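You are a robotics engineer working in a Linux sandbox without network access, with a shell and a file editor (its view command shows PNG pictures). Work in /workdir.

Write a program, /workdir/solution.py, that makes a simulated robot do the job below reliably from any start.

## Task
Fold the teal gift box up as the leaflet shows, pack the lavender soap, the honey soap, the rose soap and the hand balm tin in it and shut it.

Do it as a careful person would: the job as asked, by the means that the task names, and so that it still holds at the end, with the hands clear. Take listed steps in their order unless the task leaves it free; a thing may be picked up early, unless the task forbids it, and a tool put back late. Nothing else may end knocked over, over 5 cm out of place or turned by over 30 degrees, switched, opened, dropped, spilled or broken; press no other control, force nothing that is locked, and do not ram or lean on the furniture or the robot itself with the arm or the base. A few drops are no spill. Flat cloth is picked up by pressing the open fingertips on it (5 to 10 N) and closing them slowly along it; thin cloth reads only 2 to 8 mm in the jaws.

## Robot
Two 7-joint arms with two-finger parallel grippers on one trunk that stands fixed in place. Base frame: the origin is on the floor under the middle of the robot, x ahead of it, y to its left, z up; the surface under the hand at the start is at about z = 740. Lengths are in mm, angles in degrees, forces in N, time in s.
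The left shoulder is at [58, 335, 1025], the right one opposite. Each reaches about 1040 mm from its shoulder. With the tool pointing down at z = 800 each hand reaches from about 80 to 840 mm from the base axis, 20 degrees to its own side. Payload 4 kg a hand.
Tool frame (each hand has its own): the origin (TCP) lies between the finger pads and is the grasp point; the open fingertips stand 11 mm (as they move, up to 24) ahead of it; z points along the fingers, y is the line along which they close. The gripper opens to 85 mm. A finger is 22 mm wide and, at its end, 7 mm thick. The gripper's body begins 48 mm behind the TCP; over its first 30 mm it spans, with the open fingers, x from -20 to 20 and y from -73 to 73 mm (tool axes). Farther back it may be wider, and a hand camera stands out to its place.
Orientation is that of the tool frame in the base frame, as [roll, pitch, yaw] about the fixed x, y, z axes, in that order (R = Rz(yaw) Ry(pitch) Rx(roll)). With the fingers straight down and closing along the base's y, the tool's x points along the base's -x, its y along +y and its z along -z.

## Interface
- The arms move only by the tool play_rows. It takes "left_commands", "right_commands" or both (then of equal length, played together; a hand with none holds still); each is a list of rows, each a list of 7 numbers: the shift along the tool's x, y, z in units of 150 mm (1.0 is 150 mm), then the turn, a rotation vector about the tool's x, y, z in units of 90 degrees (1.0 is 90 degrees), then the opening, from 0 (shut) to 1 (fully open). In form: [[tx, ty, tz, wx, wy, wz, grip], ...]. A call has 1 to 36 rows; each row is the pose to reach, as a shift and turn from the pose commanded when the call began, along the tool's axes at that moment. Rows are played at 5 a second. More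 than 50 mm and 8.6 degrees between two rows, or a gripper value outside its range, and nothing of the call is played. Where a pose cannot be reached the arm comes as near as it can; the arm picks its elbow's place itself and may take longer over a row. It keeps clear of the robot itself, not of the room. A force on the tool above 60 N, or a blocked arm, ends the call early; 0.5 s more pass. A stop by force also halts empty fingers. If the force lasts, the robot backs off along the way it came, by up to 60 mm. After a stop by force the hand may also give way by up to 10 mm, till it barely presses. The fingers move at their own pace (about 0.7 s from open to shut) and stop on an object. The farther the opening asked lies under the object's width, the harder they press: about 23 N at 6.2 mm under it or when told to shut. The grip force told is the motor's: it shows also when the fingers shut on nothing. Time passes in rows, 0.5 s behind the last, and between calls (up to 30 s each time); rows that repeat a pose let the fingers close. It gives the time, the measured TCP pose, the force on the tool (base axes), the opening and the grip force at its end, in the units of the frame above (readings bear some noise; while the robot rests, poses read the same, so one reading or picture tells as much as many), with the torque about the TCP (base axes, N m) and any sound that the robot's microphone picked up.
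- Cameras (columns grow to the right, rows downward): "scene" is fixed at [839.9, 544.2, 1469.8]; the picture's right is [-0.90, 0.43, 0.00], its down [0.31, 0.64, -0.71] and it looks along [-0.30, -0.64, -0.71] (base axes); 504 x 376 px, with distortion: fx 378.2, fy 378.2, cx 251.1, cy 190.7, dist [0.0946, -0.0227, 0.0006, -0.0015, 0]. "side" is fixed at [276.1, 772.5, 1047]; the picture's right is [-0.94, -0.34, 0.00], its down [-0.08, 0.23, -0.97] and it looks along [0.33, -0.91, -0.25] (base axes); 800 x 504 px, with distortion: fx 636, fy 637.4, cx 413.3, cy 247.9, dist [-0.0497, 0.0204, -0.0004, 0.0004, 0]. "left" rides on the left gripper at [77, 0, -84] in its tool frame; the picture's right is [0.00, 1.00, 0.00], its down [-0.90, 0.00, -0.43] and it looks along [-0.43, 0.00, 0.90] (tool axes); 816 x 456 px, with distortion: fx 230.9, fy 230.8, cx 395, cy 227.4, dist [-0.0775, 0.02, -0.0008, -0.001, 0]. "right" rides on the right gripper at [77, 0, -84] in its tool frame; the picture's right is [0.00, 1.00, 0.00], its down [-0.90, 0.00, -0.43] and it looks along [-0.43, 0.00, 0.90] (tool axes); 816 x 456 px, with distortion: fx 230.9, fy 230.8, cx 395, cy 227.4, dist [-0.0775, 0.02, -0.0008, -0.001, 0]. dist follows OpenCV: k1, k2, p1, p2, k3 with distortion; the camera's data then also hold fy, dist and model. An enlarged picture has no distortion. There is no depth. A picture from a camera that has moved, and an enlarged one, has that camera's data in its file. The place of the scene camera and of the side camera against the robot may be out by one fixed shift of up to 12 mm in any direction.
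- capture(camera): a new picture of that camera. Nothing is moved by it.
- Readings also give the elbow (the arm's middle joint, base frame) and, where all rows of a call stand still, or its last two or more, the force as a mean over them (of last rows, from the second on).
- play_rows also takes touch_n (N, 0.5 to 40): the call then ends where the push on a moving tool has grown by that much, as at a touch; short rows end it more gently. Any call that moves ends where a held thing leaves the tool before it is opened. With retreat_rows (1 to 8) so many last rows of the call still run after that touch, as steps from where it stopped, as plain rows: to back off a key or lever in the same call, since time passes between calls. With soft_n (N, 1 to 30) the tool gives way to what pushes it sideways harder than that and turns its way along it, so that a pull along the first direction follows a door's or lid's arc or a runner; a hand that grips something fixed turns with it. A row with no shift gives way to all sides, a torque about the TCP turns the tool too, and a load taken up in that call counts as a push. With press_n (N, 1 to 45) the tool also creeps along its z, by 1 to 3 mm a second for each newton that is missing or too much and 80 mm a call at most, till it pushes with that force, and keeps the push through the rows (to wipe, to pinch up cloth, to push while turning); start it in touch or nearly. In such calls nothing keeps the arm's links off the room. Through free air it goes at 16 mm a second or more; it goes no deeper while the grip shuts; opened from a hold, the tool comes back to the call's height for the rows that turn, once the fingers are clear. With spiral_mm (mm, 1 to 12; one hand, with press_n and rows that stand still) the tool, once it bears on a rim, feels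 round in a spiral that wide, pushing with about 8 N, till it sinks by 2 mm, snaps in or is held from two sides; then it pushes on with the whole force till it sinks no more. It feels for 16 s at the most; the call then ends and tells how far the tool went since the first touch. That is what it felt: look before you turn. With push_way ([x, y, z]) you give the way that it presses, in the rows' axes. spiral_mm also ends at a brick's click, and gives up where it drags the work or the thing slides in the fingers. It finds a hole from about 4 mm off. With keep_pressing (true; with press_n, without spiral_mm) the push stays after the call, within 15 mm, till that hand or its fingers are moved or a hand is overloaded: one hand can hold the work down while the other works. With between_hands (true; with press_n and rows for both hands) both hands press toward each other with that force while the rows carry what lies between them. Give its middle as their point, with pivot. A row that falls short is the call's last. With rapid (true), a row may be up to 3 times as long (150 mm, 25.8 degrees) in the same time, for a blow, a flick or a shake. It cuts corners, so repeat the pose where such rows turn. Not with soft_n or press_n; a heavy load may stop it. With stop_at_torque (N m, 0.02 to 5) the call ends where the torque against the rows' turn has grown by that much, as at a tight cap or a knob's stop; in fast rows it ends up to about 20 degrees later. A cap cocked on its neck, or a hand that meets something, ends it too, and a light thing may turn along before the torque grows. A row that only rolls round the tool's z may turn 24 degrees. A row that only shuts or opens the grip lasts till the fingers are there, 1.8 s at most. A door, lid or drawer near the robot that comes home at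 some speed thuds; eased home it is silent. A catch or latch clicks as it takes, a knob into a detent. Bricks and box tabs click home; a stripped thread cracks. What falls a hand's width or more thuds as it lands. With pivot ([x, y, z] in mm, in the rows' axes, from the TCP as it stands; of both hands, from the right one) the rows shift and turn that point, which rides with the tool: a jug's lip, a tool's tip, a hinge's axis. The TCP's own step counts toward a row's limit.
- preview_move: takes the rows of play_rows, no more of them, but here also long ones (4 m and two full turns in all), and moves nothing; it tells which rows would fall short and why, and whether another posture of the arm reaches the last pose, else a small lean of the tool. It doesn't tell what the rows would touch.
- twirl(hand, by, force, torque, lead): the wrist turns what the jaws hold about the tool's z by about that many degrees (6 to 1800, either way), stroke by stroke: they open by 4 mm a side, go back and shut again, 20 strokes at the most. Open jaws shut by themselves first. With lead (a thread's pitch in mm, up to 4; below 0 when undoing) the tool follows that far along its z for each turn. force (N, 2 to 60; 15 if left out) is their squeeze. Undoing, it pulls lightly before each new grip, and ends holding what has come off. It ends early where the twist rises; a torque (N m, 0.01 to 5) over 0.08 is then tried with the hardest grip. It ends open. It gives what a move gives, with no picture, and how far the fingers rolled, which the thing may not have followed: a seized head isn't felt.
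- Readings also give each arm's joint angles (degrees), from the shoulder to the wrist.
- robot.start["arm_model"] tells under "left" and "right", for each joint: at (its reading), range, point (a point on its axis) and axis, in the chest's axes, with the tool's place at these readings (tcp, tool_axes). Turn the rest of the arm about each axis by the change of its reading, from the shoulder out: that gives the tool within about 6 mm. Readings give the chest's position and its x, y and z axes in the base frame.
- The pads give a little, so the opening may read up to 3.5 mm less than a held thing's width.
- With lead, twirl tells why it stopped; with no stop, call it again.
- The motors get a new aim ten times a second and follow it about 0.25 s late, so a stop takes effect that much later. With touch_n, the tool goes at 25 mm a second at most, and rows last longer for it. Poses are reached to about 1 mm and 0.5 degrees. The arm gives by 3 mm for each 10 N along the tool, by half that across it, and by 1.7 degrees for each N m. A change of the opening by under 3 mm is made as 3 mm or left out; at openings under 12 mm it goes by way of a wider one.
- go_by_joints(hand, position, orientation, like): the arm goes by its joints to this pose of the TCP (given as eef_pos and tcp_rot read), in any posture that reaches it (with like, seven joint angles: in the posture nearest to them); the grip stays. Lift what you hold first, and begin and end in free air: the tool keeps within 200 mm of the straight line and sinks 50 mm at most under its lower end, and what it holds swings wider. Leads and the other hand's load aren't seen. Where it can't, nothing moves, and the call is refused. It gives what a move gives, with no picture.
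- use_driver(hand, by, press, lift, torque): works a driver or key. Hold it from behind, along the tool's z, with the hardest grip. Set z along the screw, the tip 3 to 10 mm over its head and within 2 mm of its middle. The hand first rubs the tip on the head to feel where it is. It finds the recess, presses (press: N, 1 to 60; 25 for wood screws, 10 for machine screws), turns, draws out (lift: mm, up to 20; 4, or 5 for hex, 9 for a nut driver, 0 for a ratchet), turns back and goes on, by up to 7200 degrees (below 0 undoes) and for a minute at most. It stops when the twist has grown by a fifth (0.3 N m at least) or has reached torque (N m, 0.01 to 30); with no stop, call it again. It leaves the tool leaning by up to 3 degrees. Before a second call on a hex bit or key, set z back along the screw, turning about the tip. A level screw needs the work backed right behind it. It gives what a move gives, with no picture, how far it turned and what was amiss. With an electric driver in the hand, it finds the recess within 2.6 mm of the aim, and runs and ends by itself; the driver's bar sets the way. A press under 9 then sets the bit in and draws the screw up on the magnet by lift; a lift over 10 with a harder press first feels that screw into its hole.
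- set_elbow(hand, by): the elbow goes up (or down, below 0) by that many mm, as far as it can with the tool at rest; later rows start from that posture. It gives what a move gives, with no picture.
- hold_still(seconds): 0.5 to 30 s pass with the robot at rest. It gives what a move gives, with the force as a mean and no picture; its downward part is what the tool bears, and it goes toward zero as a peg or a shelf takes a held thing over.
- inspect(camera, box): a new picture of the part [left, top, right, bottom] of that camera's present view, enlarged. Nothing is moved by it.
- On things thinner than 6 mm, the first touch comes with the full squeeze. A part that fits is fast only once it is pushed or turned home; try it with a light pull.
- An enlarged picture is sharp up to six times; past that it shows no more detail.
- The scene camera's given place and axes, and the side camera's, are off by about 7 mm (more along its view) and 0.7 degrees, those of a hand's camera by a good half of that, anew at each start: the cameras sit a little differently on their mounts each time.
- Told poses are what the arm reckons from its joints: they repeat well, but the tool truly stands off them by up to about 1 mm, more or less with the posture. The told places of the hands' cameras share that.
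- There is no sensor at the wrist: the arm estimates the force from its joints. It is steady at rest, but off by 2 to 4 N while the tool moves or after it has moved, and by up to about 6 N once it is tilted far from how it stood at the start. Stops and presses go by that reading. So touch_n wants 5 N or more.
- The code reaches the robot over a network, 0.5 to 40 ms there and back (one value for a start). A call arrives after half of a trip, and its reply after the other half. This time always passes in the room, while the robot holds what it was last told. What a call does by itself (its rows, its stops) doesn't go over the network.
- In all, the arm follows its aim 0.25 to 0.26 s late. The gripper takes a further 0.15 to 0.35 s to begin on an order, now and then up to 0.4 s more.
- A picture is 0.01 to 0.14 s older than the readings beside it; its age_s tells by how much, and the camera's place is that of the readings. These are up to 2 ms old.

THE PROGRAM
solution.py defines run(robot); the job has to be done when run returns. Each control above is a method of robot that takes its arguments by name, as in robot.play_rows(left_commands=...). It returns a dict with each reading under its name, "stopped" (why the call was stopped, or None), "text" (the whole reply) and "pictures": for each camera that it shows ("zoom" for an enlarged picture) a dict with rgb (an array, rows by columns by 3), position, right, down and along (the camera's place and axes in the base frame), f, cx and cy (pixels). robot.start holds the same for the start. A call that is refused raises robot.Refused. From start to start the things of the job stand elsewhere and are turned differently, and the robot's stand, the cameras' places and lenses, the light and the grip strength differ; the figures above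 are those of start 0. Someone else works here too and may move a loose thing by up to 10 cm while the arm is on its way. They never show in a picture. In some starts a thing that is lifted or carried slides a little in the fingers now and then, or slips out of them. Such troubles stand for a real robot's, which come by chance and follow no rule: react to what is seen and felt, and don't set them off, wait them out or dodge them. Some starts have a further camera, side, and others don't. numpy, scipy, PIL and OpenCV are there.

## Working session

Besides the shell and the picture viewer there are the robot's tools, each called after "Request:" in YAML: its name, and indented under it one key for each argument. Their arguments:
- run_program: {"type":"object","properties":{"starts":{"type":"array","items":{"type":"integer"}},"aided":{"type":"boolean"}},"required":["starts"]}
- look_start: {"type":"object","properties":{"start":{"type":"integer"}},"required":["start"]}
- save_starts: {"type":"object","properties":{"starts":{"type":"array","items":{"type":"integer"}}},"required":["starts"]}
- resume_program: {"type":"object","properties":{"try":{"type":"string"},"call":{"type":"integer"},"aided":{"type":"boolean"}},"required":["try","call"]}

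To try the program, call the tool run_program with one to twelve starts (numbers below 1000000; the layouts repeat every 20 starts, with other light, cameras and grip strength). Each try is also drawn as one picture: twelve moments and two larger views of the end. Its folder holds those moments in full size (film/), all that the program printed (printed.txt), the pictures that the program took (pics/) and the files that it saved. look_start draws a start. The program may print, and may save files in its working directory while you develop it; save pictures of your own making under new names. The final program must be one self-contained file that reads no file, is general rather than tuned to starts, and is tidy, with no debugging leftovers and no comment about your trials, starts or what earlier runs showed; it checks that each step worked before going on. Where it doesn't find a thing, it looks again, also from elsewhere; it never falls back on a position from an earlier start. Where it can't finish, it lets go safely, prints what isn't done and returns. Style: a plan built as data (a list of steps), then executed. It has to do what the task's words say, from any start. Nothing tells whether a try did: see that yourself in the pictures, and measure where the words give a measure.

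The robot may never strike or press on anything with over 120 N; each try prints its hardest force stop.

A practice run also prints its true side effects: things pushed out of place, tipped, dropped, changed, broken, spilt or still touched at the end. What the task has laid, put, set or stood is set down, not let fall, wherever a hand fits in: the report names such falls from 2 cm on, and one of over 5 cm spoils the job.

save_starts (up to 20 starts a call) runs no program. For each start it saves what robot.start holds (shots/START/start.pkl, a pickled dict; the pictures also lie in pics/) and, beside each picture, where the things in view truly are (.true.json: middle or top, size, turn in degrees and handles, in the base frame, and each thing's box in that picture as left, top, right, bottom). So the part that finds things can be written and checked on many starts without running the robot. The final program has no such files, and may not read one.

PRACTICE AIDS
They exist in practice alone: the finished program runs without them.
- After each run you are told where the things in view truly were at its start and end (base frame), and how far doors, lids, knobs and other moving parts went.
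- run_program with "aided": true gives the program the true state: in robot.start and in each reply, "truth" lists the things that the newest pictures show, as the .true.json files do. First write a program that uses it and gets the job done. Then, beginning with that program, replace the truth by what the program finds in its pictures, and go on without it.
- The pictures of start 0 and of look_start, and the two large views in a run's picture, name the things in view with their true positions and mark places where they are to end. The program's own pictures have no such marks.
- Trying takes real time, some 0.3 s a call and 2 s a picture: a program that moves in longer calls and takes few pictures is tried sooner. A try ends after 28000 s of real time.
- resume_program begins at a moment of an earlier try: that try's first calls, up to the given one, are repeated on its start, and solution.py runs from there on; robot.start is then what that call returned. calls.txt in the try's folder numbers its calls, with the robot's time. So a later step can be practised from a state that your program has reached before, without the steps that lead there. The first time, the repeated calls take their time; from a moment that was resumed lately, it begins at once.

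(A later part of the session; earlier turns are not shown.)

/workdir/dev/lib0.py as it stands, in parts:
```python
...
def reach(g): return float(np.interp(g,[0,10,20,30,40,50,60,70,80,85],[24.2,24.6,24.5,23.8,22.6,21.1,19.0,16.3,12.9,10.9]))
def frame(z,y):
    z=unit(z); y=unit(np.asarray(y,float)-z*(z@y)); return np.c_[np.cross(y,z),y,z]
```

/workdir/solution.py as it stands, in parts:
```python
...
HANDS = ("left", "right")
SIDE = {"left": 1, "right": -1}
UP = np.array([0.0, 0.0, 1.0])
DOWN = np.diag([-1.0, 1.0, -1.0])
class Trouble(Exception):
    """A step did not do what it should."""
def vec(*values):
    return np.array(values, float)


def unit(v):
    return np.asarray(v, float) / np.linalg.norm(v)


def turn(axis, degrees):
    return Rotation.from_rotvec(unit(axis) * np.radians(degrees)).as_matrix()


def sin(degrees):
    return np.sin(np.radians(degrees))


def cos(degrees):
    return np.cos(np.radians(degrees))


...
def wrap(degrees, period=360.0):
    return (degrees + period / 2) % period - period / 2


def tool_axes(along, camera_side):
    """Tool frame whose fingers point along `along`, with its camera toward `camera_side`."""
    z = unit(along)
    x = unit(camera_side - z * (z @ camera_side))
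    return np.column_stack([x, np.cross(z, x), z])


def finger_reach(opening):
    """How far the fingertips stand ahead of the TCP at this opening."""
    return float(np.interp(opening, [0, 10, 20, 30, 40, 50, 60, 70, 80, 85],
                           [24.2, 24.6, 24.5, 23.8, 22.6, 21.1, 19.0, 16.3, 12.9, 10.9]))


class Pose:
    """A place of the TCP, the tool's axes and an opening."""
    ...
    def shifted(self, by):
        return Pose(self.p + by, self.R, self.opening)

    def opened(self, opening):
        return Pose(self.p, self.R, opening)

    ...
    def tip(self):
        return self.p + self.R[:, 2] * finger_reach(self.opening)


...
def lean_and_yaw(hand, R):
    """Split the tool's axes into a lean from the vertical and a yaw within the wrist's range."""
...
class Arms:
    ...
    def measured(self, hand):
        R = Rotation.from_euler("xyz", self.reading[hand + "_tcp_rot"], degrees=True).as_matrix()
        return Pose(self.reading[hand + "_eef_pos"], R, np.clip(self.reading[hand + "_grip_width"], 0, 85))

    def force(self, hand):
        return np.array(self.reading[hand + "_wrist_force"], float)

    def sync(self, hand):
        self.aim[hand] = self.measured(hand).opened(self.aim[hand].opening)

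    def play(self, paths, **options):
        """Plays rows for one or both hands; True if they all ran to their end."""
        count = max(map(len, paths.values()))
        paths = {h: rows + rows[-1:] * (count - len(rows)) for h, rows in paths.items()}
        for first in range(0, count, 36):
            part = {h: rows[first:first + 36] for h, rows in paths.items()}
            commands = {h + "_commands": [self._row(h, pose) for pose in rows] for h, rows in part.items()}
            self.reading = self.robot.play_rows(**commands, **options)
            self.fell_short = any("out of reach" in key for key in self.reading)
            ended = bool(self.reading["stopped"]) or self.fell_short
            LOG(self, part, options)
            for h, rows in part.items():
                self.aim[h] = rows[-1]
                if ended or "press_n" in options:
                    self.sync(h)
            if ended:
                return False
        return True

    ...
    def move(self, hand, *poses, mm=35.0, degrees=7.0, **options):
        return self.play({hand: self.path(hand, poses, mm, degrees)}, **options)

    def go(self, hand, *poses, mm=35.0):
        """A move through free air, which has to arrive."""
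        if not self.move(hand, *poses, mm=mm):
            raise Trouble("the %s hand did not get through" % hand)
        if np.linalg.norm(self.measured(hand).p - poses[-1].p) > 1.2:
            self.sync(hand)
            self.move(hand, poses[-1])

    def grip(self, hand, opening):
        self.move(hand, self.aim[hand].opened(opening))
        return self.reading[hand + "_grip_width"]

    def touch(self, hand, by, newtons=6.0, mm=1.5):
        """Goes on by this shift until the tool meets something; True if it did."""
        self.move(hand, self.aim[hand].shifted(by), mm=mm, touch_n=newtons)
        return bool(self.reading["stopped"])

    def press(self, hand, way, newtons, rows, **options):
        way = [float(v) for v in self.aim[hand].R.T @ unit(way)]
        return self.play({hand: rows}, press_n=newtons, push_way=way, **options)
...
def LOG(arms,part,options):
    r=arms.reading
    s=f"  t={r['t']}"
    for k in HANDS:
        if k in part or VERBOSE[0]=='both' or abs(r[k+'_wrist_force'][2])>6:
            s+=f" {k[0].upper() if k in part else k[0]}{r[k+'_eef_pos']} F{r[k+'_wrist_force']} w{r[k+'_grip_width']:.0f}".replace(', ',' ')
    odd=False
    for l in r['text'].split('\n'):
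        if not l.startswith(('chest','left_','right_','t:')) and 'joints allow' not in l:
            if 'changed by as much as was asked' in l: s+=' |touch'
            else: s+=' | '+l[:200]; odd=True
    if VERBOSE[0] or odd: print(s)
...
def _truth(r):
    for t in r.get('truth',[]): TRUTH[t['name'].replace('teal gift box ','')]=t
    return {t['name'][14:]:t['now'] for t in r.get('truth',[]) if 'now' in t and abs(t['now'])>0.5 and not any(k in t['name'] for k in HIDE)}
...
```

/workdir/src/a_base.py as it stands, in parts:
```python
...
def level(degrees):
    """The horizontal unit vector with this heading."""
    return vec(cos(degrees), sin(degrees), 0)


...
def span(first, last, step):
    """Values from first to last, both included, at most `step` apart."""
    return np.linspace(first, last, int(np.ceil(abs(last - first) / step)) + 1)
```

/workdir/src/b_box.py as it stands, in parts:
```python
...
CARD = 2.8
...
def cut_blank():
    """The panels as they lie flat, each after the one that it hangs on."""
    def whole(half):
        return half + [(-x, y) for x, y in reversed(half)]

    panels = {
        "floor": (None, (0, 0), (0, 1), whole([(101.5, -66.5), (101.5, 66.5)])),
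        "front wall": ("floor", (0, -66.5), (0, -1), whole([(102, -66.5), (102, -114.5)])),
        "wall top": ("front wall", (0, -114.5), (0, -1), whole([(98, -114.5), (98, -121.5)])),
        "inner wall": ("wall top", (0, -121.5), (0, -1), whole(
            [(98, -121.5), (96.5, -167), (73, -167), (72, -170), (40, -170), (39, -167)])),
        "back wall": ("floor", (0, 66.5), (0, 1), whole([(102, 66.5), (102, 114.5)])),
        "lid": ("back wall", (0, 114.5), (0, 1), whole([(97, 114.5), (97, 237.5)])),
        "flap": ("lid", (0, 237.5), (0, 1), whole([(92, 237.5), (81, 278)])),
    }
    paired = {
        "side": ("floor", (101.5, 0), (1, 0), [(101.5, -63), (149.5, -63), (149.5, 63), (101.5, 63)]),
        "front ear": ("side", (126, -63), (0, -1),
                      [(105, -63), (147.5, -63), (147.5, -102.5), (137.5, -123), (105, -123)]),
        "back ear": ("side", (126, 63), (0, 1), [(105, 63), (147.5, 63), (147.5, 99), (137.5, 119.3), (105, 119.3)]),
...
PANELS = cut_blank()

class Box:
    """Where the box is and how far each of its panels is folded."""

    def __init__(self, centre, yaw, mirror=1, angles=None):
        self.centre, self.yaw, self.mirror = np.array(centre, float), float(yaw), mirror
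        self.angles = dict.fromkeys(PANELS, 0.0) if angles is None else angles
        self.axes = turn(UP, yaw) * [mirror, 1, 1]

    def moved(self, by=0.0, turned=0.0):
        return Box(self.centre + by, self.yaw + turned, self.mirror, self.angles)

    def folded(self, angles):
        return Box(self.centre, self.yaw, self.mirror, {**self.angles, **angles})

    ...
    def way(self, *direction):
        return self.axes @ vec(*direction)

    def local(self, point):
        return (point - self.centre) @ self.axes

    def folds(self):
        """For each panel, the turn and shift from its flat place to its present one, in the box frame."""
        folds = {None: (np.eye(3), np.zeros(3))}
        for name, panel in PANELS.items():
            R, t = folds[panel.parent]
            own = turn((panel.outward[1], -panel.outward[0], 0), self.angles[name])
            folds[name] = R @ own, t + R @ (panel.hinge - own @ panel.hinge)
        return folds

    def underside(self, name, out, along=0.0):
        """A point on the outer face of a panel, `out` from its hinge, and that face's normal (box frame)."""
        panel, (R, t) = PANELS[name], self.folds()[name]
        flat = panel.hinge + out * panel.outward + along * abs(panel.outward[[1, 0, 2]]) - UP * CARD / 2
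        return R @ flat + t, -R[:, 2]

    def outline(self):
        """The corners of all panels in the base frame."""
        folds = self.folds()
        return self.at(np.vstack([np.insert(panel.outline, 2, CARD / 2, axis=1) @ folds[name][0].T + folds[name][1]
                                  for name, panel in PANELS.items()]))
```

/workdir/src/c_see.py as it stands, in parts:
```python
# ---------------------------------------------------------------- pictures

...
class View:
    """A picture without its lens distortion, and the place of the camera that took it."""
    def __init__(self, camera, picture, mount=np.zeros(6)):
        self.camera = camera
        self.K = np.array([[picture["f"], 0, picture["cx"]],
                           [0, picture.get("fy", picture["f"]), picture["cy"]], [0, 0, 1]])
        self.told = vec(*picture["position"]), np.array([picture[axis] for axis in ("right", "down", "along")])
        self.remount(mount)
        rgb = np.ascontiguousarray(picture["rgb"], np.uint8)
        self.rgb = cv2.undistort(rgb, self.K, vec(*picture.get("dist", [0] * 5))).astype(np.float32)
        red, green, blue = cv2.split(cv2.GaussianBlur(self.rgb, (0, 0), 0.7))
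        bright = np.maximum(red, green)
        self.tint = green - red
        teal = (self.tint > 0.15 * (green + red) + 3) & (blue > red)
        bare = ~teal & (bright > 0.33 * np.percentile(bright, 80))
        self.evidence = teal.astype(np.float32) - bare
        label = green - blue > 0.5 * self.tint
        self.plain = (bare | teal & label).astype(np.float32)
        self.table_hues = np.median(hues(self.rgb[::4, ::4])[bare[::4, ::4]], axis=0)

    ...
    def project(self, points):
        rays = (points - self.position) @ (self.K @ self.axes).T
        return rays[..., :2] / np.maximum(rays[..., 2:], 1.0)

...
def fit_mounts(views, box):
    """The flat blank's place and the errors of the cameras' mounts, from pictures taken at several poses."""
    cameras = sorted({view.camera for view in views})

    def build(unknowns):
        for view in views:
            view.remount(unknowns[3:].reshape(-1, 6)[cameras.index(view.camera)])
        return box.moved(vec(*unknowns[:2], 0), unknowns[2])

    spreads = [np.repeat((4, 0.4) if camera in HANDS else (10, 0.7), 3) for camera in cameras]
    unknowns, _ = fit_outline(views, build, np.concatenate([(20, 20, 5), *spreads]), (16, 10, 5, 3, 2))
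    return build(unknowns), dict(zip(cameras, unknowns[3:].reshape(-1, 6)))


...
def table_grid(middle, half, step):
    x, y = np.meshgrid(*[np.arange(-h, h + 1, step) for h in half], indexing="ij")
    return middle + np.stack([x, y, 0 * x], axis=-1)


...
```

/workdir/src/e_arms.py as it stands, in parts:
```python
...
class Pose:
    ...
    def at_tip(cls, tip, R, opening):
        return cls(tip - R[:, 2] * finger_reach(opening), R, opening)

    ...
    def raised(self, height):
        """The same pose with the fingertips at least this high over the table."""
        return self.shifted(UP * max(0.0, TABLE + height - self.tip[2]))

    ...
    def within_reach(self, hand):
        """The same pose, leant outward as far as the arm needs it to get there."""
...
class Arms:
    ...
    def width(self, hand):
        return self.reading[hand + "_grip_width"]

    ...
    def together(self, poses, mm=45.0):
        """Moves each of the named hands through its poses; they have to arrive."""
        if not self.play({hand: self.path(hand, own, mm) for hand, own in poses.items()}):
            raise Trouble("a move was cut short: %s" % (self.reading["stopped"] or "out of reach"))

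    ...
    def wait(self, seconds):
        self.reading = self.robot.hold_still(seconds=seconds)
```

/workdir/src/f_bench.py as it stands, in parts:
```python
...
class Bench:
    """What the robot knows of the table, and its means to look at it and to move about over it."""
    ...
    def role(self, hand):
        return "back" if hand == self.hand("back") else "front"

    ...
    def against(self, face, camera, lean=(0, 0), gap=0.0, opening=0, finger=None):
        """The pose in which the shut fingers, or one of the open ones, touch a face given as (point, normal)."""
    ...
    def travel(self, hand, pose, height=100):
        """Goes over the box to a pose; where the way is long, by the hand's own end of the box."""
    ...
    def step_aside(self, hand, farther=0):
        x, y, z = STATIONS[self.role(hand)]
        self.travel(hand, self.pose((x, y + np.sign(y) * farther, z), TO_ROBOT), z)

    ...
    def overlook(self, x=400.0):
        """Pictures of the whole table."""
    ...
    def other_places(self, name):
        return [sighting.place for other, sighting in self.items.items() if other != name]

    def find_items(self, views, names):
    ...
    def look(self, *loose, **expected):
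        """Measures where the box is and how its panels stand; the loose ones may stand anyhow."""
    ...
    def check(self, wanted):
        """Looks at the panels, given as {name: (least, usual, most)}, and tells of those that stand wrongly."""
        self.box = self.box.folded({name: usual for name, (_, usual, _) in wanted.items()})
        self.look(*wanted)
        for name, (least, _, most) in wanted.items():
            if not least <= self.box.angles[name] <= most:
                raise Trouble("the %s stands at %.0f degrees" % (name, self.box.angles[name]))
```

```bash
cd /workdir; python - <<'E'
s=open('src/c_see.py').read()
s=s.replace("spreads = [np.repeat((4, 0.4) if camera in HANDS else (10, 0.7), 3) for camera in cameras]",
"spreads = [vec(3, 3, 7, 0.4, 0.4, 0.4) * (1 if camera in HANDS else 2) for camera in cameras]")
open('src/c_see.py','w').write(s)
s=open('src/b_box.py').read()
s=s.replace('''    def underside(self, name, out, along=0.0):
        """A point on the outer face of a panel, `out` from its hinge, and that face's normal (box frame)."""
        panel, (R, t) = PANELS[name], self.folds()[name]
        flat = panel.hinge + out * panel.outward + along * abs(panel.outward[[1, 0, 2]]) - UP * CARD / 2
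        return R @ flat + t, -R[:, 2]

''','')
a=s.index('    def folds(self):'); b=s.index('    def outline(self):')
s=s[:a]+'''    def folds(self):
        return folds_of(self.angles)

'''+s[b:]
s=s.replace('''class Box:''','''def folds_of(angles):
    """For each panel, the turn and shift from its flat place to its folded one, in the box frame."""
    folds = {None: (np.eye(3), np.zeros(3))}
    for name, panel in PANELS.items():
        R, t = folds[panel.parent]
        own = turn((panel.outward[1], -panel.outward[0], 0), angles.get(name, 0.0))
        folds[name] = R @ own, t + R @ (panel.hinge - own @ panel.hinge)
    return folds


def outer_face(name, angles, out, along=0.0):
    """A point on a panel's outer face, `out` from its hinge, and that face's normal, in the box frame."""
    panel, (R, t) = PANELS[name], folds_of(angles)[name]
    flat = panel.hinge + out * panel.outward + along * abs(panel.outward[[1, 0, 2]]) - UP * CARD / 2
    return R @ flat + t, -R[:, 2]


class Box:''')
open('src/b_box.py','w').write(s)
E
cat > src/g_items.py <<'E'
# ---------------------------------------------------------------- handling the items

WORK_AREA = [(-175, -205, 0), (175, -205, 0), (175, 380, 0), (-175, 380, 0)]
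GRIP_HEIGHT, CARRY_HEIGHT, OVER_WALLS = 8.5, 40, 72


class Packer(Bench):
    """Makes room for the box, lays it square and packs it."""

    def __init__(self, robot):
        super().__init__(robot)
        self.packed = {}
        self.carrying = None

    def slide_path(self):
        """Places of the blank on its way to the goal, kept off the leaflet."""
        middle, start = vec(0, 40, 0), Box(self.box.centre, self.box.yaw, self.goal.mirror)
        limit = max(self.leaflet - 30, start.outline()[:, 0].max())
        places = []
        for t in np.linspace(0, 1, 25):
            box = start.moved(turned=t * wrap(self.goal.yaw - start.yaw))
            box = box.moved((1 - t) * start.at(middle) + t * self.goal.at(middle) - box.at(middle))
            places.append(box.moved(vec(min(0.0, limit - box.outline()[:, 0].max()), 0, 0)))
        return places

    def make_room(self):
        """Chooses where the box is to be folded and moves the items that would be in the way."""
        mirror = 1 if abs(wrap(self.box.yaw)) < 90 else -1
        self.goal = Box((min(self.leaflet - 232, 510), -30 * mirror, TABLE), 90 - 90 * mirror, mirror)
        self.box = Box(self.box.centre, self.box.yaw, mirror)
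        corners = np.vstack([box.outline() for box in self.slide_path()] + [self.goal.at(WORK_AREA)])
        area = cv2.convexHull(corners[:, :2].astype(np.float32))

        def clearance(place):
            return -cv2.pointPolygonTest(area, (float(place[0]), float(place[1])), True)

        for name in ITEMS:
            x, y, _ = place = self.items[name].place
            if clearance(place) < 42:
                spots = table_grid(vec(self.goal.centre[0] + 55, 385 * np.sign(y), TABLE), (95, 115), 10).reshape(-1, 3)
                free = [spot for spot in spots if clearance(spot) > 52
                        and all(np.linalg.norm(spot - other) > 100 for other in self.other_places(name))]
                if not free:
                    raise Trouble("there is no room for the %s" % name)
                self.park(name, min(free, key=lambda spot: np.linalg.norm(spot - place)))

    def park(self, name, spot):
        hand = self.fetch(name)
        aim = self.arms.aim[hand]
        above = Pose.at_tip(spot + UP * CARRY_HEIGHT, DOWN, aim.opening)
        self.arms.go(hand, above, mm=30)
        self.set_down(hand, TABLE)
        self.items[name] = Sighting(spot, 90.0, 1.0)

    def square_up(self):
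        """Slides the flat blank to its goal under the fingertips of both hands."""
        for _ in range(6):
            path = [box for box in self.slide_path() if abs(wrap(box.yaw - self.box.yaw)) < 46]
            if np.linalg.norm(self.box.centre - self.goal.centre) < 14 and abs(wrap(self.box.yaw - self.goal.yaw)) < 3:
                return
            half = wrap(path[-1].yaw - path[0].yaw) / 2

            def finger(hand, box, height):
                across = level(90 - half + wrap(box.yaw - path[0].yaw))
                R = tool_axes(vec(0, -sin(12) * SIDE[hand], -cos(12)), vec(-1, 0, 0))
                return Pose.at_tip(box.at((0, 40, height)) + 90 * SIDE[hand] * across, R, 0)

            self.arms.together({hand: [self.arms.aim[hand].raised(110), finger(hand, path[0], 110)] for hand in HANDS})
            self.box = path[0]
            self.look()
            if np.linalg.norm(self.box.centre - path[0].centre) > 8:
                continue
            self.arms.together({hand: [finger(hand, path[0], 8)] for hand in HANDS}, mm=20)
            rows = {hand: [finger(hand, box, 8) for box in path[:1] * 8 + path] for hand in HANDS}
            if not self.arms.play(rows, press_n=7):
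                raise Trouble("the blank does not slide")
            self.arms.together({hand: [self.arms.aim[hand].raised(110)] for hand in HANDS}, mm=25)
            self.box = path[-1]
            self.look()
        raise Trouble("the blank does not lie square")

    def grip_axes(self, hand, name):
        """The tool's axes for taking an item: by its ends, with the fingers clear of its neighbours."""
        place, yaw, _ = self.items[name]
        round_one = ITEMS[name].length == ITEMS[name].width

        def cost(R):
            fingers = [place + side * 50 * R[:, 1] for side in (-1, 1)]
            room = min(np.linalg.norm(finger - other) for finger in fingers for other in self.other_places(name))
            camera = place + 77 * R[:, 0]
            return (abs(SIDE[hand] * lean_and_yaw(hand, R)[1] - 80) + 10 * max(0, 65 - room)
                    + 3 * max(0, camera[0] - self.leaflet + 60) * (abs(camera[1]) < abs(place[1]) + 20)
                    + 2 * max(0, place[0] - 77 * R[0, 0] - 760))

        yaws = np.arange(0, 360, 15) if round_one else (yaw - 90, yaw + 90)
        return min((turn(UP, yaw) @ DOWN for yaw in yaws), key=cost)

    def locate(self, name):
        """Brings a hand over the item, with its camera above it, and measures where it lies."""
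        item = ITEMS[name]
        for _ in range(5):
            place = self.items[name].place
            hand = "left" if place[1] > 0 else "right"
            R = self.grip_axes(hand, name)
            hover = Pose(place - 50 * R[:, 0] + UP * 110, R, 85).within_reach(hand)
            height = 100 if max(self.box.angles.values()) < 20 else 200
            far = np.linalg.norm((hover.p - self.arms.aim[hand].p)[:2]) > 120
            self.arms.go(hand, *[pose.raised(height).within_reach(hand) for pose in (self.arms.aim[hand], hover)] * int(far), hover)
            views, taken = self.views(hand), self.other_places(name)
            rough = spot_item(views, item, place, (130, 130), 2.5, np.arange(0, 180, 10), taken)
            fine = spot_item(views, item, rough.place, (6, 6), 1, rough.yaw + np.arange(-8, 9, 2), taken)
            near = np.linalg.norm(fine.place - place) < 25
            if fine.score > (FAINT if near else SURE):
                self.items[name] = fine
                if near:
                    return hand
            else:
                self.find_items(self.overlook(), [name])
        raise Trouble("the %s is not to be found" % name)

    def fetch(self, name):
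        """Picks an item up; returns the hand that holds it."""
        hand, item = self.locate(name), ITEMS[name]
        R = min((self.grip_axes(hand, name) @ turn(UP, half) for half in (0, 180)),
                key=lambda R: abs(R - self.arms.aim[hand].R).sum())
        grasp = Pose.at_tip(self.items[name].place + UP * GRIP_HEIGHT, R, item.length).opened(item.length + 15)
        self.arms.go(hand, grasp.shifted(UP * 40).within_reach(hand), grasp.shifted(UP * 14).within_reach(hand), mm=25)
        if self.arms.touch(hand, -UP * 14, 10, 3):
            raise Trouble("the fingers met something at the %s" % name)
        self.carrying = hand, name
        self.arms.grip(hand, item.length - 12)
        self.arms.move(hand, self.arms.aim[hand].shifted(UP * (CARRY_HEIGHT - GRIP_HEIGHT)), mm=12)
        self.check_grip()
        return hand

    def check_grip(self):
        hand, name = self.carrying
        if abs(self.arms.width(hand) - ITEMS[name].length + 1.5) > 5:
            raise Trouble("the %s is not in the fingers" % name)

    def set_down(self, hand, surface):
        """Lowers what the hand carries until it rests, and lets it go."""
        self.check_grip()
        name = self.carrying[1]
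        height = self.arms.measured(hand).tip[2] - surface - GRIP_HEIGHT
        self.arms.move(hand, self.arms.aim[hand].shifted(-UP * max(0.0, height - 26)), mm=12)
        self.arms.touch(hand, -UP * (min(height, 26) + 4))
        if self.arms.measured(hand).tip[2] > surface + GRIP_HEIGHT + 12:
            raise Trouble("something is in the way of the %s" % name)
        self.arms.grip(hand, ITEMS[name].length + 7)
        self.carrying = None
        self.arms.move(hand, self.arms.aim[hand].raised(OVER_WALLS), mm=15)

    def pack(self, name, column):
        """Puts an item into the box, in the row on the side that it comes from."""
        hand = "left" if self.items[name].place[1] > 0 else "right"
        self.step_aside(HANDS[hand == "left"], 120)
        hand = self.fetch(name)
        opening = self.arms.aim[hand].opening
        if self.role(hand) == "back":
            slot, camera = (44 * column, 28), TO_FRONT
            lane = [self.pose((160, y, CARRY_HEIGHT), AWAY, opening) for y in (340, 40)]
        else:
            slot, camera = (44 * column, -24), TO_BACK
            lane = [self.pose((slot[0], -150, CARRY_HEIGHT), camera, opening)]
        self.arms.move(hand, *[pose.within_reach(hand) for pose in lane], mm=30)
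        self.look()
        above = self.pose((*slot, OVER_WALLS), camera, ITEMS[name].length).opened(opening)
        self.arms.go(hand, self.arms.aim[hand].raised(OVER_WALLS + 4), above, mm=25)
        self.set_down(hand, TABLE + CARD)
        place = self.box.at((*slot, CARD))
        self.items[name] = spot_item(self.views(hand), ITEMS[name], place, (12, 12), 1.5,
                                     self.box.yaw + np.arange(-15, 16, 5), [])
        if self.items[name].score < FAINT:
            raise Trouble("the %s is not to be seen in the box" % name)
        self.packed[name] = slot
E
cat > src/h_fold.py <<'E'
# ---------------------------------------------------------------- folding

Hold = namedtuple("Hold", "tip camera opening lean newtons")
ON_FLOOR_FROM_BACK = Hold((0, 35, CARD), TO_FRONT, 50, (0, 30), 35)
ON_FLOOR_FROM_FRONT = Hold((0, 0, CARD), TO_ROBOT, 0, (0, -15), 22)
ON_LID = Hold((0, 135, CARD), TO_BACK, 50, (0, -30), 35)
ON_FRONT_WALL = Hold((0, -67.7, 51), TO_FRONT, 0, (0, -28), 20)


def front_angles(wall, top, inner):
    return {"front wall": wall, "wall top": top, "inner wall": inner}


class Folder(Packer):
    """Folds the box. Card springs back, so each crease is bent well past the angle that it is to keep."""

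    def __init__(self, robot):
        super().__init__(robot)
        self.holder = None

    def let_go(self):
        """Takes the holding hand off the box."""
        if self.holder:
            hand, self.holder = self.holder, None
            aim = self.arms.aim[hand]
            self.arms.move(hand, aim.shifted(UP * 25).opened(aim.opening + 10 * bool(aim.opening)), mm=8)
            self.arms.sync(hand)
            self.arms.move(hand, self.arms.aim[hand].raised(100))

    def hold(self, role, hold):
        """Presses the box on the table with one hand, and keeps it so."""
        hand, other = self.hand(role), self.hand("front" if role == "back" else "back")
        self.let_go()
        self.step_aside(other)

        def above(height):
            return self.pose(hold.tip + UP * height, hold.camera, hold.opening, hold.lean)

        self.travel(hand, above(100 - hold.tip[2]))
        self.look()
        self.arms.go(hand, above(100 - hold.tip[2]), above(16), mm=25)
        if not self.arms.touch(hand, -UP * 26):
            raise Trouble("there is nothing under the holding hand")
        self.holder = hand
        self.arms.press(hand, -UP, hold.newtons, [self.arms.aim[hand]] * 6, keep_pressing=True)
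        self.look()

    def lift_edge(self, hand, fingers, edge, angle):
        """Takes a lying edge up by friction. `edge` gives its place for an angle, `fingers` the pose for a place."""
        first = edge(angle)
        outward = unit((first - edge(angle + 45)) * [1, 1, 0])
        self.travel(hand, fingers(first * [1, 1, 0] + 7 * outward + UP * 7))
        if not self.arms.touch(hand, -UP * 9, 5, 1):
            self.arms.move(hand, self.arms.aim[hand].shifted(UP * 2.5))

        def arc(start, begin, angles):
            return [start.shifted(self.box.way(*(edge(t) - edge(begin)))) for t in angles]

        start = self.arms.aim[hand]
        self.arms.press(hand, self.box.way(*-outward), 12, [start] * 7 + arc(start, 0, np.arange(3, 46, 3)))
        self.arms.move(hand, *arc(self.arms.aim[hand], 45, (50, 55)), mm=6)

    def fold_up(self, role, name, along, over, dwell, wanted):
        """Stands a lying panel up and bends it over to the angle `over`."""
        hand, panel = self.hand(role), PANELS[name]
        length = ((panel.outline - panel.hinge[:2]) @ panel.outward[:2]).max()
        hinge = panel.hinge * [1, 1, 0] + along * abs(panel.outward[[1, 0, 2]])
        height = length * sin(55)

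        def fingers(edge):
            return self.pose(edge + 11 * panel.outward, panel.outward[:2])

        def at(out, z):
            return fingers(hinge + out * panel.outward + UP * z)

        if self.box.angles[name] < 35:
            self.lift_edge(hand, fingers, lambda t: hinge + length * (cos(t) * panel.outward + sin(t) * UP), 0)
        else:
            self.travel(hand, at(length, height))
        if over < 120:
            sweep = [at(CARD / 2 + height / np.tan(np.radians(over)), height)]
        else:
            low = CARD - 0.2 + length * sin(over)
            sweep = [at(-0.6 * length, low), at(length * cos(over) - 7, low)]
        self.arms.move(hand, at(CARD / 2, height), *sweep, mm=4)
        self.arms.wait(dwell)
        self.arms.move(hand, self.arms.aim[hand].shifted(UP * 12), at(-5, length + 12), at(25, length + 45), mm=10)
        self.check({name: wanted})

    def turn_in(self, role, name, over, wanted):
        """Swings an ear of a standing side in across the end of the floor."""
        hand, panel = self.hand(role), PANELS[name]
        across = np.sign(panel.hinge[0])
        front = role == "front"

        def push(angle, gap=0.0):
            point, normal = outer_face(name, {panel.parent: 90, name: angle}, 42 if front else 37)
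            return self.against((vec(*point[:2], 9), normal), (across, 0) if front else TO_ROBOT,
                                14 * front * normal[:2], gap)

        first = min(self.box.angles[name] - 15, 60) if self.box.angles[name] > 40 else -28
        self.travel(hand, push(first, 8))
        self.arms.move(hand, *[push(angle) for angle in span(first, over, 9)], mm=12)
        self.arms.wait(3)
        self.arms.move(hand, *[push(angle) for angle in span(over - 12, 62, 14)], push(62).raised(95), mm=15)
        self.check({name: wanted})

    def raise_front(self):
        """Rolls the front wall up against the ears, with the wall top and the inner wall bent after it."""
        hand = self.hand("front")

        def fingers(edge):
            return self.pose(edge + vec(0, -11, 0), TO_FRONT)

        def on_inner(wall, bend, out):
            return outer_face("inner wall", front_angles(wall, bend, bend), out)[0]

        self.lift_edge(hand, fingers, lambda t: on_inner(0, t / 2, 45.5), 0)
        self.arms.move(hand, *[fingers(on_inner(wall, 45, 31)) for wall in span(0, 90, 6)], mm=7)
        self.arms.wait(3)
        back = [fingers(on_inner(wall, bend, 31)) for wall, bend in zip(span(85, 45, 8), span(42, 18, 4.8))]
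        self.arms.move(hand, *back, fingers(vec(0, -150, 110)), mm=12)
        self.box = self.box.folded(front_angles(50, 35, 4))
        self.check({"front wall": (30, 50, 92)})

    def tuck_front(self):
        """Folds the inner wall down over the ears and presses it until its tabs click into the floor."""
        hand, clicks = self.hand("front"), self.arms.clicks

        def push(wall, top, gap=0.0):
            return self.against(outer_face("inner wall", front_angles(wall, top, 4), 28), TO_ROBOT,
                                gap=gap, opening=60, finger=TO_BACK)

        def pinch(inside, height, opening):
            return self.pose((0, inside - opening / 2, height), TO_ROBOT, opening)

        def bend(angle):
            (_, inside, height), _ = outer_face("inner wall", front_angles(90, 90, angle), 26 + angle / 15)
            return pinch(inside, height, inside + 68 + np.interp(angle, [0, 10, 30], [26, 22, 0]))

        self.travel(hand, push(42, 28, 10).shifted(UP * 40), 110)
        self.arms.move(hand, push(42, 28, 10), *[push(wall, 35) for wall in span(50, 90, 5)],
                       *[push(90, top) for top in span(42, 86, 7.5)], mm=8)
        squeeze = [pinch(opening - 68, z, opening) for opening, z in ((22, 23), (18, 24), (14, 26), (10, 29))]
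        self.arms.move(hand, *[pose for pose in [bend(angle) for angle in span(5, 60, 5)] + squeeze for _ in (0, 1)], mm=8)
        self.arms.grip(hand, 0)
        self.arms.grip(hand, 30)
        self.arms.go(hand, self.arms.aim[hand].raised(70), self.pose((0, -61, 66), TO_ROBOT), mm=15)
        self.arms.touch(hand, -UP * 20)
        self.arms.press(hand, -UP, 26, [self.arms.aim[hand]] * 8)
        self.arms.move(hand, self.arms.aim[hand].shifted(UP * 30), mm=10)
        self.arms.go(hand, self.pose((0, -150, 110), TO_ROBOT))
        self.box = self.box.folded({**front_angles(90, 90, 90), "near side": 89, "far side": 89,
                                    "near front ear": 90, "far front ear": 90})
        self.check({"front wall": (82, 90, 98)})
        if self.arms.clicks == clicks:
            raise Trouble("the tabs did not click")

    def raise_back(self):
        """Lifts the lid by a wing until the fingers fit under it, then pushes the back wall upright."""
        hand = self.hand("back")

        def on_wing(wall, opening, away=0.0):
            lid = np.interp(wall, [0, 15], [0, 9])
            point, normal = outer_face("lid", {"back wall": wall, "lid": lid}, 76, 96)
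            pose = self.pose(point - 16.4 * normal, TO_FRONT, opening, (0, 28 - wall - lid))
            return pose.shifted(-away * pose.R[:, 2])

        def under_lid(wall):
            return self.against(outer_face("lid", {"back wall": wall}, 102), TO_FRONT,
                                (0, np.interp(wall, [40, 90], [50, 30])))

        if self.box.angles["back wall"] < 12:
            self.travel(hand, on_wing(0, 56, 70))
            self.arms.go(hand, on_wing(0, 56), mm=20)
            self.arms.grip(hand, 0)
            self.arms.move(hand, *[on_wing(wall, 0) for wall in span(2.5, 42.5, 2.5)], mm=10)
            self.arms.wait(2)
            self.arms.move(hand, *[on_wing(wall, 0) for wall in span(38, 20, 3)], mm=12)
            self.arms.grip(hand, 56)
            self.arms.move(hand, on_wing(20, 56, 55), mm=25)
        behind = under_lid(9).shifted(self.box.way(0, 60, 0))
        self.arms.go(hand, behind.raised(150), behind, under_lid(9), mm=30)
        self.arms.move(hand, *[under_lid(wall) for wall in span(12, 99, 3)], mm=10)
        self.arms.wait(3)
        self.arms.move(hand, *[under_lid(wall) for wall in span(93, 36, 6)], mm=20)
        self.arms.move(hand, self.arms.aim[hand].shifted(self.box.way(0, 70, 0)))
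        self.box = self.box.folded({"lid": 5})
        self.check({"back wall": (28, 44, 95)})

    def shut(self):
        """Brings the lid over with one hand while the other steers its flap in behind the inner wall."""
        hand, helper = self.hand("back"), self.hand("front")
        heel = vec(0, 67.5, 32)

        def on_lid(wall, lid, gap=0.0):
            face = outer_face("lid", {"back wall": wall, "lid": lid}, np.interp(wall + lid, [60, 100], [102, 74]))
            if lid <= 55:
                return self.against(face, TO_ROBOT, (0, 45), gap, 85, TO_FRONT)
            lean = np.degrees(np.arcsin((face[0] - heel) @ face[1] / 85)) + 90 - lid
            return self.pose(heel + 42.5 * vec(0, -cos(lean), sin(lean)), TO_ROBOT, 85, (0, lean))

        def on_flap(lid, flap, gap=0.0):
            out = np.interp(lid, [64, 78], [32, 13])
            point, normal = outer_face("flap", {"back wall": 90, "lid": lid, "flap": flap}, out)
            return self.pose(point + gap * normal - 11 * vec(0, cos(28), sin(28)), TO_FRONT, 0, (0, -28))

        def draw_back(*shifts):
            self.arms.move(helper, *[self.arms.aim[helper].shifted(self.box.way(*by)) for by in shifts], mm=8)
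            self.arms.sync(helper)

        behind = on_lid(38, 0, 15).shifted(self.box.way(0, 40, 0))
        self.travel(hand, behind, 130)
        self.arms.move(hand, *[on_lid(wall, 6) for wall in span(34, 88, 5)],
                       *[on_lid(90, lid) for lid in span(10, 50, 4)], mm=12)
        self.holder = None
        draw_back((0, -14, 10), (0, -50, 20))
        self.arms.move(hand, *[on_lid(90, lid) for lid in span(52, 60, 2)], mm=12)
        self.arms.go(helper, on_flap(60, 45, 10).shifted(self.box.way(0, -30, 0)), on_flap(60, 45, 10), mm=25)
        self.arms.move(helper, *[on_flap(60, flap) for flap in span(50, 114, 6)], mm=8)
        lids = span(61, 78, 1)
        self.arms.together({hand: [on_lid(90, lid) for lid in lids],
                            helper: [on_flap(lid, np.interp(lid, [72, 78], [114, 106])) for lid in lids]})
        draw_back((0, -15, 4), (0, -100, 30))
        self.arms.move(hand, *[on_lid(90, lid) for lid in span(80, 91, 1)], mm=12)
        self.arms.wait(6)
        self.arms.move(hand, self.arms.aim[hand].shifted(self.box.way(0, 6, 10)), mm=2)
        self.arms.move(hand, self.arms.aim[hand].shifted(self.box.way(0, 70, 100)), mm=12)
        self.arms.wait(4)
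        self.box = self.box.folded({"back wall": 89, "flap": 87, "near back ear": 90, "far back ear": 90})
        self.check({"lid": (84, 91, 100)})

    def clear_hands(self):
        self.let_go()
        self.arms.together({hand: [self.arms.aim[hand].raised(220)] for hand in HANDS})
E
cat > src/i_plan.py <<'E'
# ---------------------------------------------------------------- the plan

Step = namedtuple("Step", "what action arguments", defaults=[()])
SIDE_UP, EAR_IN, WING_UP, FLAP_UP = (72, 83, 97), (62, 80, 100), (78, 89, 102), (42, 58, 72)

PLAN = [
    Step("find the things", Folder.survey),
    Step("make room for the box", Folder.make_room),
    Step("lay the blank square", Folder.square_up),
    Step("hold the floor", Folder.hold, ("back", ON_FLOOR_FROM_BACK)),
    Step("fold the far side up", Folder.fold_up, ("front", "far side", -25, 153, 3, SIDE_UP)),
    Step("fold the near side up", Folder.fold_up, ("front", "near side", -25, 153, 3, SIDE_UP)),
    Step("turn the near front ear in", Folder.turn_in, ("front", "near front ear", 145, EAR_IN)),
    Step("turn the far front ear in", Folder.turn_in, ("front", "far front ear", 145, EAR_IN)),
    Step("fold the front wall up", Folder.raise_front),
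    Step("lock the inner wall", Folder.tuck_front),
    Step("hold the front wall", Folder.hold, ("front", ON_FRONT_WALL)),
    Step("turn the far back ear in", Folder.turn_in, ("back", "far back ear", 150, EAR_IN)),
    Step("turn the near back ear in", Folder.turn_in, ("back", "near back ear", 150, EAR_IN)),
    Step("hold the lid", Folder.hold, ("front", ON_LID)),
    Step("fold the near wing up", Folder.fold_up, ("back", "near wing", 19, 155, 5, WING_UP)),
    Step("fold the far wing up", Folder.fold_up, ("back", "far wing", 19, 155, 5, WING_UP)),
    Step("fold the flap up", Folder.fold_up, ("back", "flap", 45, 100, 1, FLAP_UP)),
    Step("hold the floor again", Folder.hold, ("front", ON_FLOOR_FROM_FRONT)),
    Step("fold the back wall up", Folder.raise_back),
    Step("let go of the box", Folder.let_go),
    Step("pack the lavender soap", Folder.pack, ("lavender soap", -1)),
    Step("pack the honey soap", Folder.pack, ("honey soap", 1)),
    Step("pack the rose soap", Folder.pack, ("rose soap", -1)),
    Step("pack the hand balm tin", Folder.pack, ("hand balm tin", 1)),
    Step("hold the front wall again", Folder.hold, ("front", ON_FRONT_WALL)),
    Step("shut the lid", Folder.shut),
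    Step("take the hands away", Folder.clear_hands),
]
E
cat > dev/wrap.py <<'E'


# ======== debug wrapper
import pickle as _pk, traceback as _tb, time as _time
TRUTH={}; _N=[0]; VERB=[False]; SNAP=[False]
def _truth(r):
    for t in r.get('truth',[]) or []: TRUTH[t['name'].replace('teal gift box ','')]=t
def _short(n): return ''.join(w[0] for w in n.split()) if ' ' in n else n[:3]
class _Spy:
    def __init__(s,r): s._r=r; s.start=r.start; s.Refused=r.Refused; s.n=0; s.last=r.start; s.stop=0
    def __getattr__(s,k):
        def f(**kw):
            r=getattr(s._r,k)(**kw); s.n+=1; _truth(r)
            if k in('capture','inspect'): s.pic=r; return r
            s.last=r
            odd=[l[:170] for l in r['text'].split('\n') if not l.startswith(('chest','left_','right_','t:')) and 'joints allow' not in l and 'changed by as much as was asked' not in l and l.strip()]
            hs=[h for h in HANDS if h+'_commands' in kw or kw.get('hand')==h]
            big=[h for h in hs if np.linalg.norm(r[h+'_wrist_force'])>25 and 'press_n' not in kw]
            if VERB[0] or odd or big:
                o=f"   #{s.n} t={r['t']:.0f}"
                for h in hs:
                    p=vec(*r[h+'_eef_pos']); R=Rotation.from_euler('xyz',r[h+'_tcp_rot'],degrees=True).as_matrix()
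                    p=p+R[:,2]*finger_reach(r[h+'_grip_width']); b=JOB[0].box if JOB else None
                    o+=f" {h[0].upper()}{np.round(b.local(p) if b else p,1).tolist()} F{np.round(r[h+'_wrist_force']).astype(int).tolist()} w{r[h+'_grip_width']:.0f}".replace(', ',' ')
                print(o,'|'.join(odd))
            return r
        return f
JOB=[]
def _tname(n,mirror):
    if n=='flap': return 'lid flap'
    n=n.replace('near ','left ' if mirror>0 else 'right ').replace('far ','right ' if mirror>0 else 'left ')
    return n.replace('wing','lid wing')
def _report(J,tag):
    b=J.box; t=TRUTH.get('teal gift box'); o=f'  {tag} #{J.robot.n} at {np.round(b.centre[:2]).tolist()} {b.yaw:.1f}'
    if t: o+=f" err {np.round(b.centre[:2]-t['centre'][:2],1).tolist()} {wrap(b.yaw-t['yaw']):.1f}"+(f" TILT {t['tilt']}" if t['tilt'] else '')
    for n,a in b.angles.items():
        tr=TRUTH.get(_tname(n,b.mirror),{}).get('now')
        key=(round(a/3),None if tr is None else round(tr/3))
        if _LAST.get(n,(0,0))!=key and (abs(a)>1 or abs(tr or 0)>1): o+=f" {_short(n)}={a:.0f}"+('' if tr is None else f'/{tr:.0f}')
        _LAST[n]=key
    print(o.replace(', ',' '))
_LAST={}
def snap(J,tag,at=(0,0,30),mm=420,cam='side'):
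    pic=J.robot.start['pictures'].get(cam) or _CAM.get(cam)
    if pic is None: pic=_CAM[cam]=J.robot.capture(camera=cam)['pictures'][cam]
    P=J.box.at(at); u,v=View(cam,pic).project(P); H,W=pic['rgb'].shape[:2]
    w=min(W,mm*pic['f']/np.linalg.norm(P-pic['position'])); h=w*H/W
    u=np.clip(u,w/2,W-w/2); v=np.clip(v,h/2,H-h/2)
    r=J.robot.inspect(camera=cam,box=[int(u-w/2),int(v-h/2),int(u+w/2),int(v+h/2)])
    cv2.imwrite('z%03d_%s.png'%(J.robot.n,tag),r['pictures']['zoom']['rgb'][...,::-1])
    if 'truth' in r: _report(J,'snap '+tag)
_CAM={}
_look=Bench.look; _views=Bench.views
def _dviews(J,*c):
    J._v=_views(J,*c); return J._v
def _dlook(J,*a,**k):
    prior=J.box
    try: return _look(J,*a,**k)
    finally:
        _report(J,'look')
        _pk.dump((prior.centre,prior.yaw,prior.mirror,prior.angles,a,J.mounts,J.robot.n,dict(TRUTH),J.box.centre,J.box.yaw,J.box.angles),open('look%03d.pkl'%J.robot.n,'wb'))
Bench.look=_dlook; Bench.views=_dviews
_spot=spot_item
def spot_item(views,item,middle,reach,*a):
    r=_spot(views,item,middle,reach,*a); n=[k for k,v in ITEMS.items() if v is item][0]; t=TRUTH.get(n)
    if reach[0]!=130 or r.score<.5: print(f"  spot {n[:4]} {np.round(r.place[:2]).tolist()} {r.yaw:.0f} s={r.score:.2f}"+(f" err {np.round(r.place[:2]-t['centre'][:2]).tolist()} {wrap(r.yaw-t['yaw'],180):.0f} z{t['centre'][2]:.0f} tilt{t['tilt']}" if t else ''))
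    return r
def _state(J):
    d={k:v for k,v in vars(J).items() if k not in('robot','arms','_v')}
    def plain(v):
        if isinstance(v,Box): return 'Box(%r,%r,%r,%r)'%(v.centre.tolist(),v.yaw,v.mirror,{k:float(x) for k,x in v.angles.items()})
        if isinstance(v,Pose): return 'Pose(%r,np.array(%r),%r)'%(v.p.tolist(),v.R.tolist(),v.opening)
        if isinstance(v,Sighting): return 'Sighting(vec(*%r),%r,%r)'%(v.place.tolist(),float(v.yaw),float(v.score))
        if isinstance(v,np.ndarray): return 'np.array(%r)'%v.tolist()
        if isinstance(v,dict): return '{'+','.join('%r:%s'%(k,plain(x)) for k,x in v.items())+'}'
        if isinstance(v,(np.floating,float)): return 'float(%r)'%str(v)
        return repr(v)
    return '(%s,%s)'%(plain(d),plain(J.arms.aim))
_init=Folder.__init__
def _dinit(J,robot):
    _init(J,robot); JOB.append(J)
    if RESUME:
        vars(J).update(RESUME[2][0]); J.arms.aim=RESUME[2][1]; robot.n=RESUME[1]
Folder.__init__=_dinit
def _wrapstep(i,st):
    def f(J,*a):
        print(f"[{i}] {st.what} #{J.robot.n} t={J.robot.last['t']:.0f} wall={_time.time()-_T0:.0f}")
        open('state%02d_%d.txt'%(i,J.robot.n),'w').write('RESUME=(%d,%d,%s)\n'%(i,J.robot.n,_state(J)))
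        VERB[0]=i in VERBOSE_STEPS
        try: r=st.action(J,*a)
        except Trouble as e:
            print('  TROUBLE',e); raise
        if i in SNAP_STEPS: snap(J,'s%02d'%i)
        return r
    return st._replace(action=f)
_T0=_time.time(); RESUME=None; VERBOSE_STEPS=(); SNAP_STEPS=(); LAST_STEP=99
_run=globals().get('run')
def run(robot):
    global PLAN
    PLAN=[_wrapstep(i,s) for i,s in enumerate(PLAN)][RESUME[0] if RESUME else 0:LAST_STEP+1]
    robot=_Spy(robot); _truth(robot.start)
    if _run: return _run(robot)
    J=Folder(robot)
    try:
        for st in PLAN: st.action(J,*st.arguments)
    except Trouble: snap(J,'fail')
E
cat > dev/mk.sh <<'E'
#!/bin/bash
# mk.sh final | mk.sh 'python settings' [state file]
cd /workdir
python - "$@" <<'P'
import glob,sys
s='\n\n'.join(open(f).read().strip('\n')+'\n' for f in sorted(glob.glob('src/[a-z]_*.py')))
if sys.argv[1:]!=['final']:
    s+=open('dev/wrap.py').read()
    for a in sys.argv[1:]: s+=(open(a).read() if a.endswith(('.txt','.py')) else a)+'\n'
open('solution.py','w').write(s); compile(s,'solution.py','exec')
P
E
chmod +x dev/mk.sh; dev/mk.sh 'SNAP_STEPS=range(2,30);VERBOSE_STEPS=(1,2,9)'; python -c "exec(open('solution.py').read())"; python -m pyflakes solution.py 2>&1 | head
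```

```text
python3.13: No module named pyflakes
```

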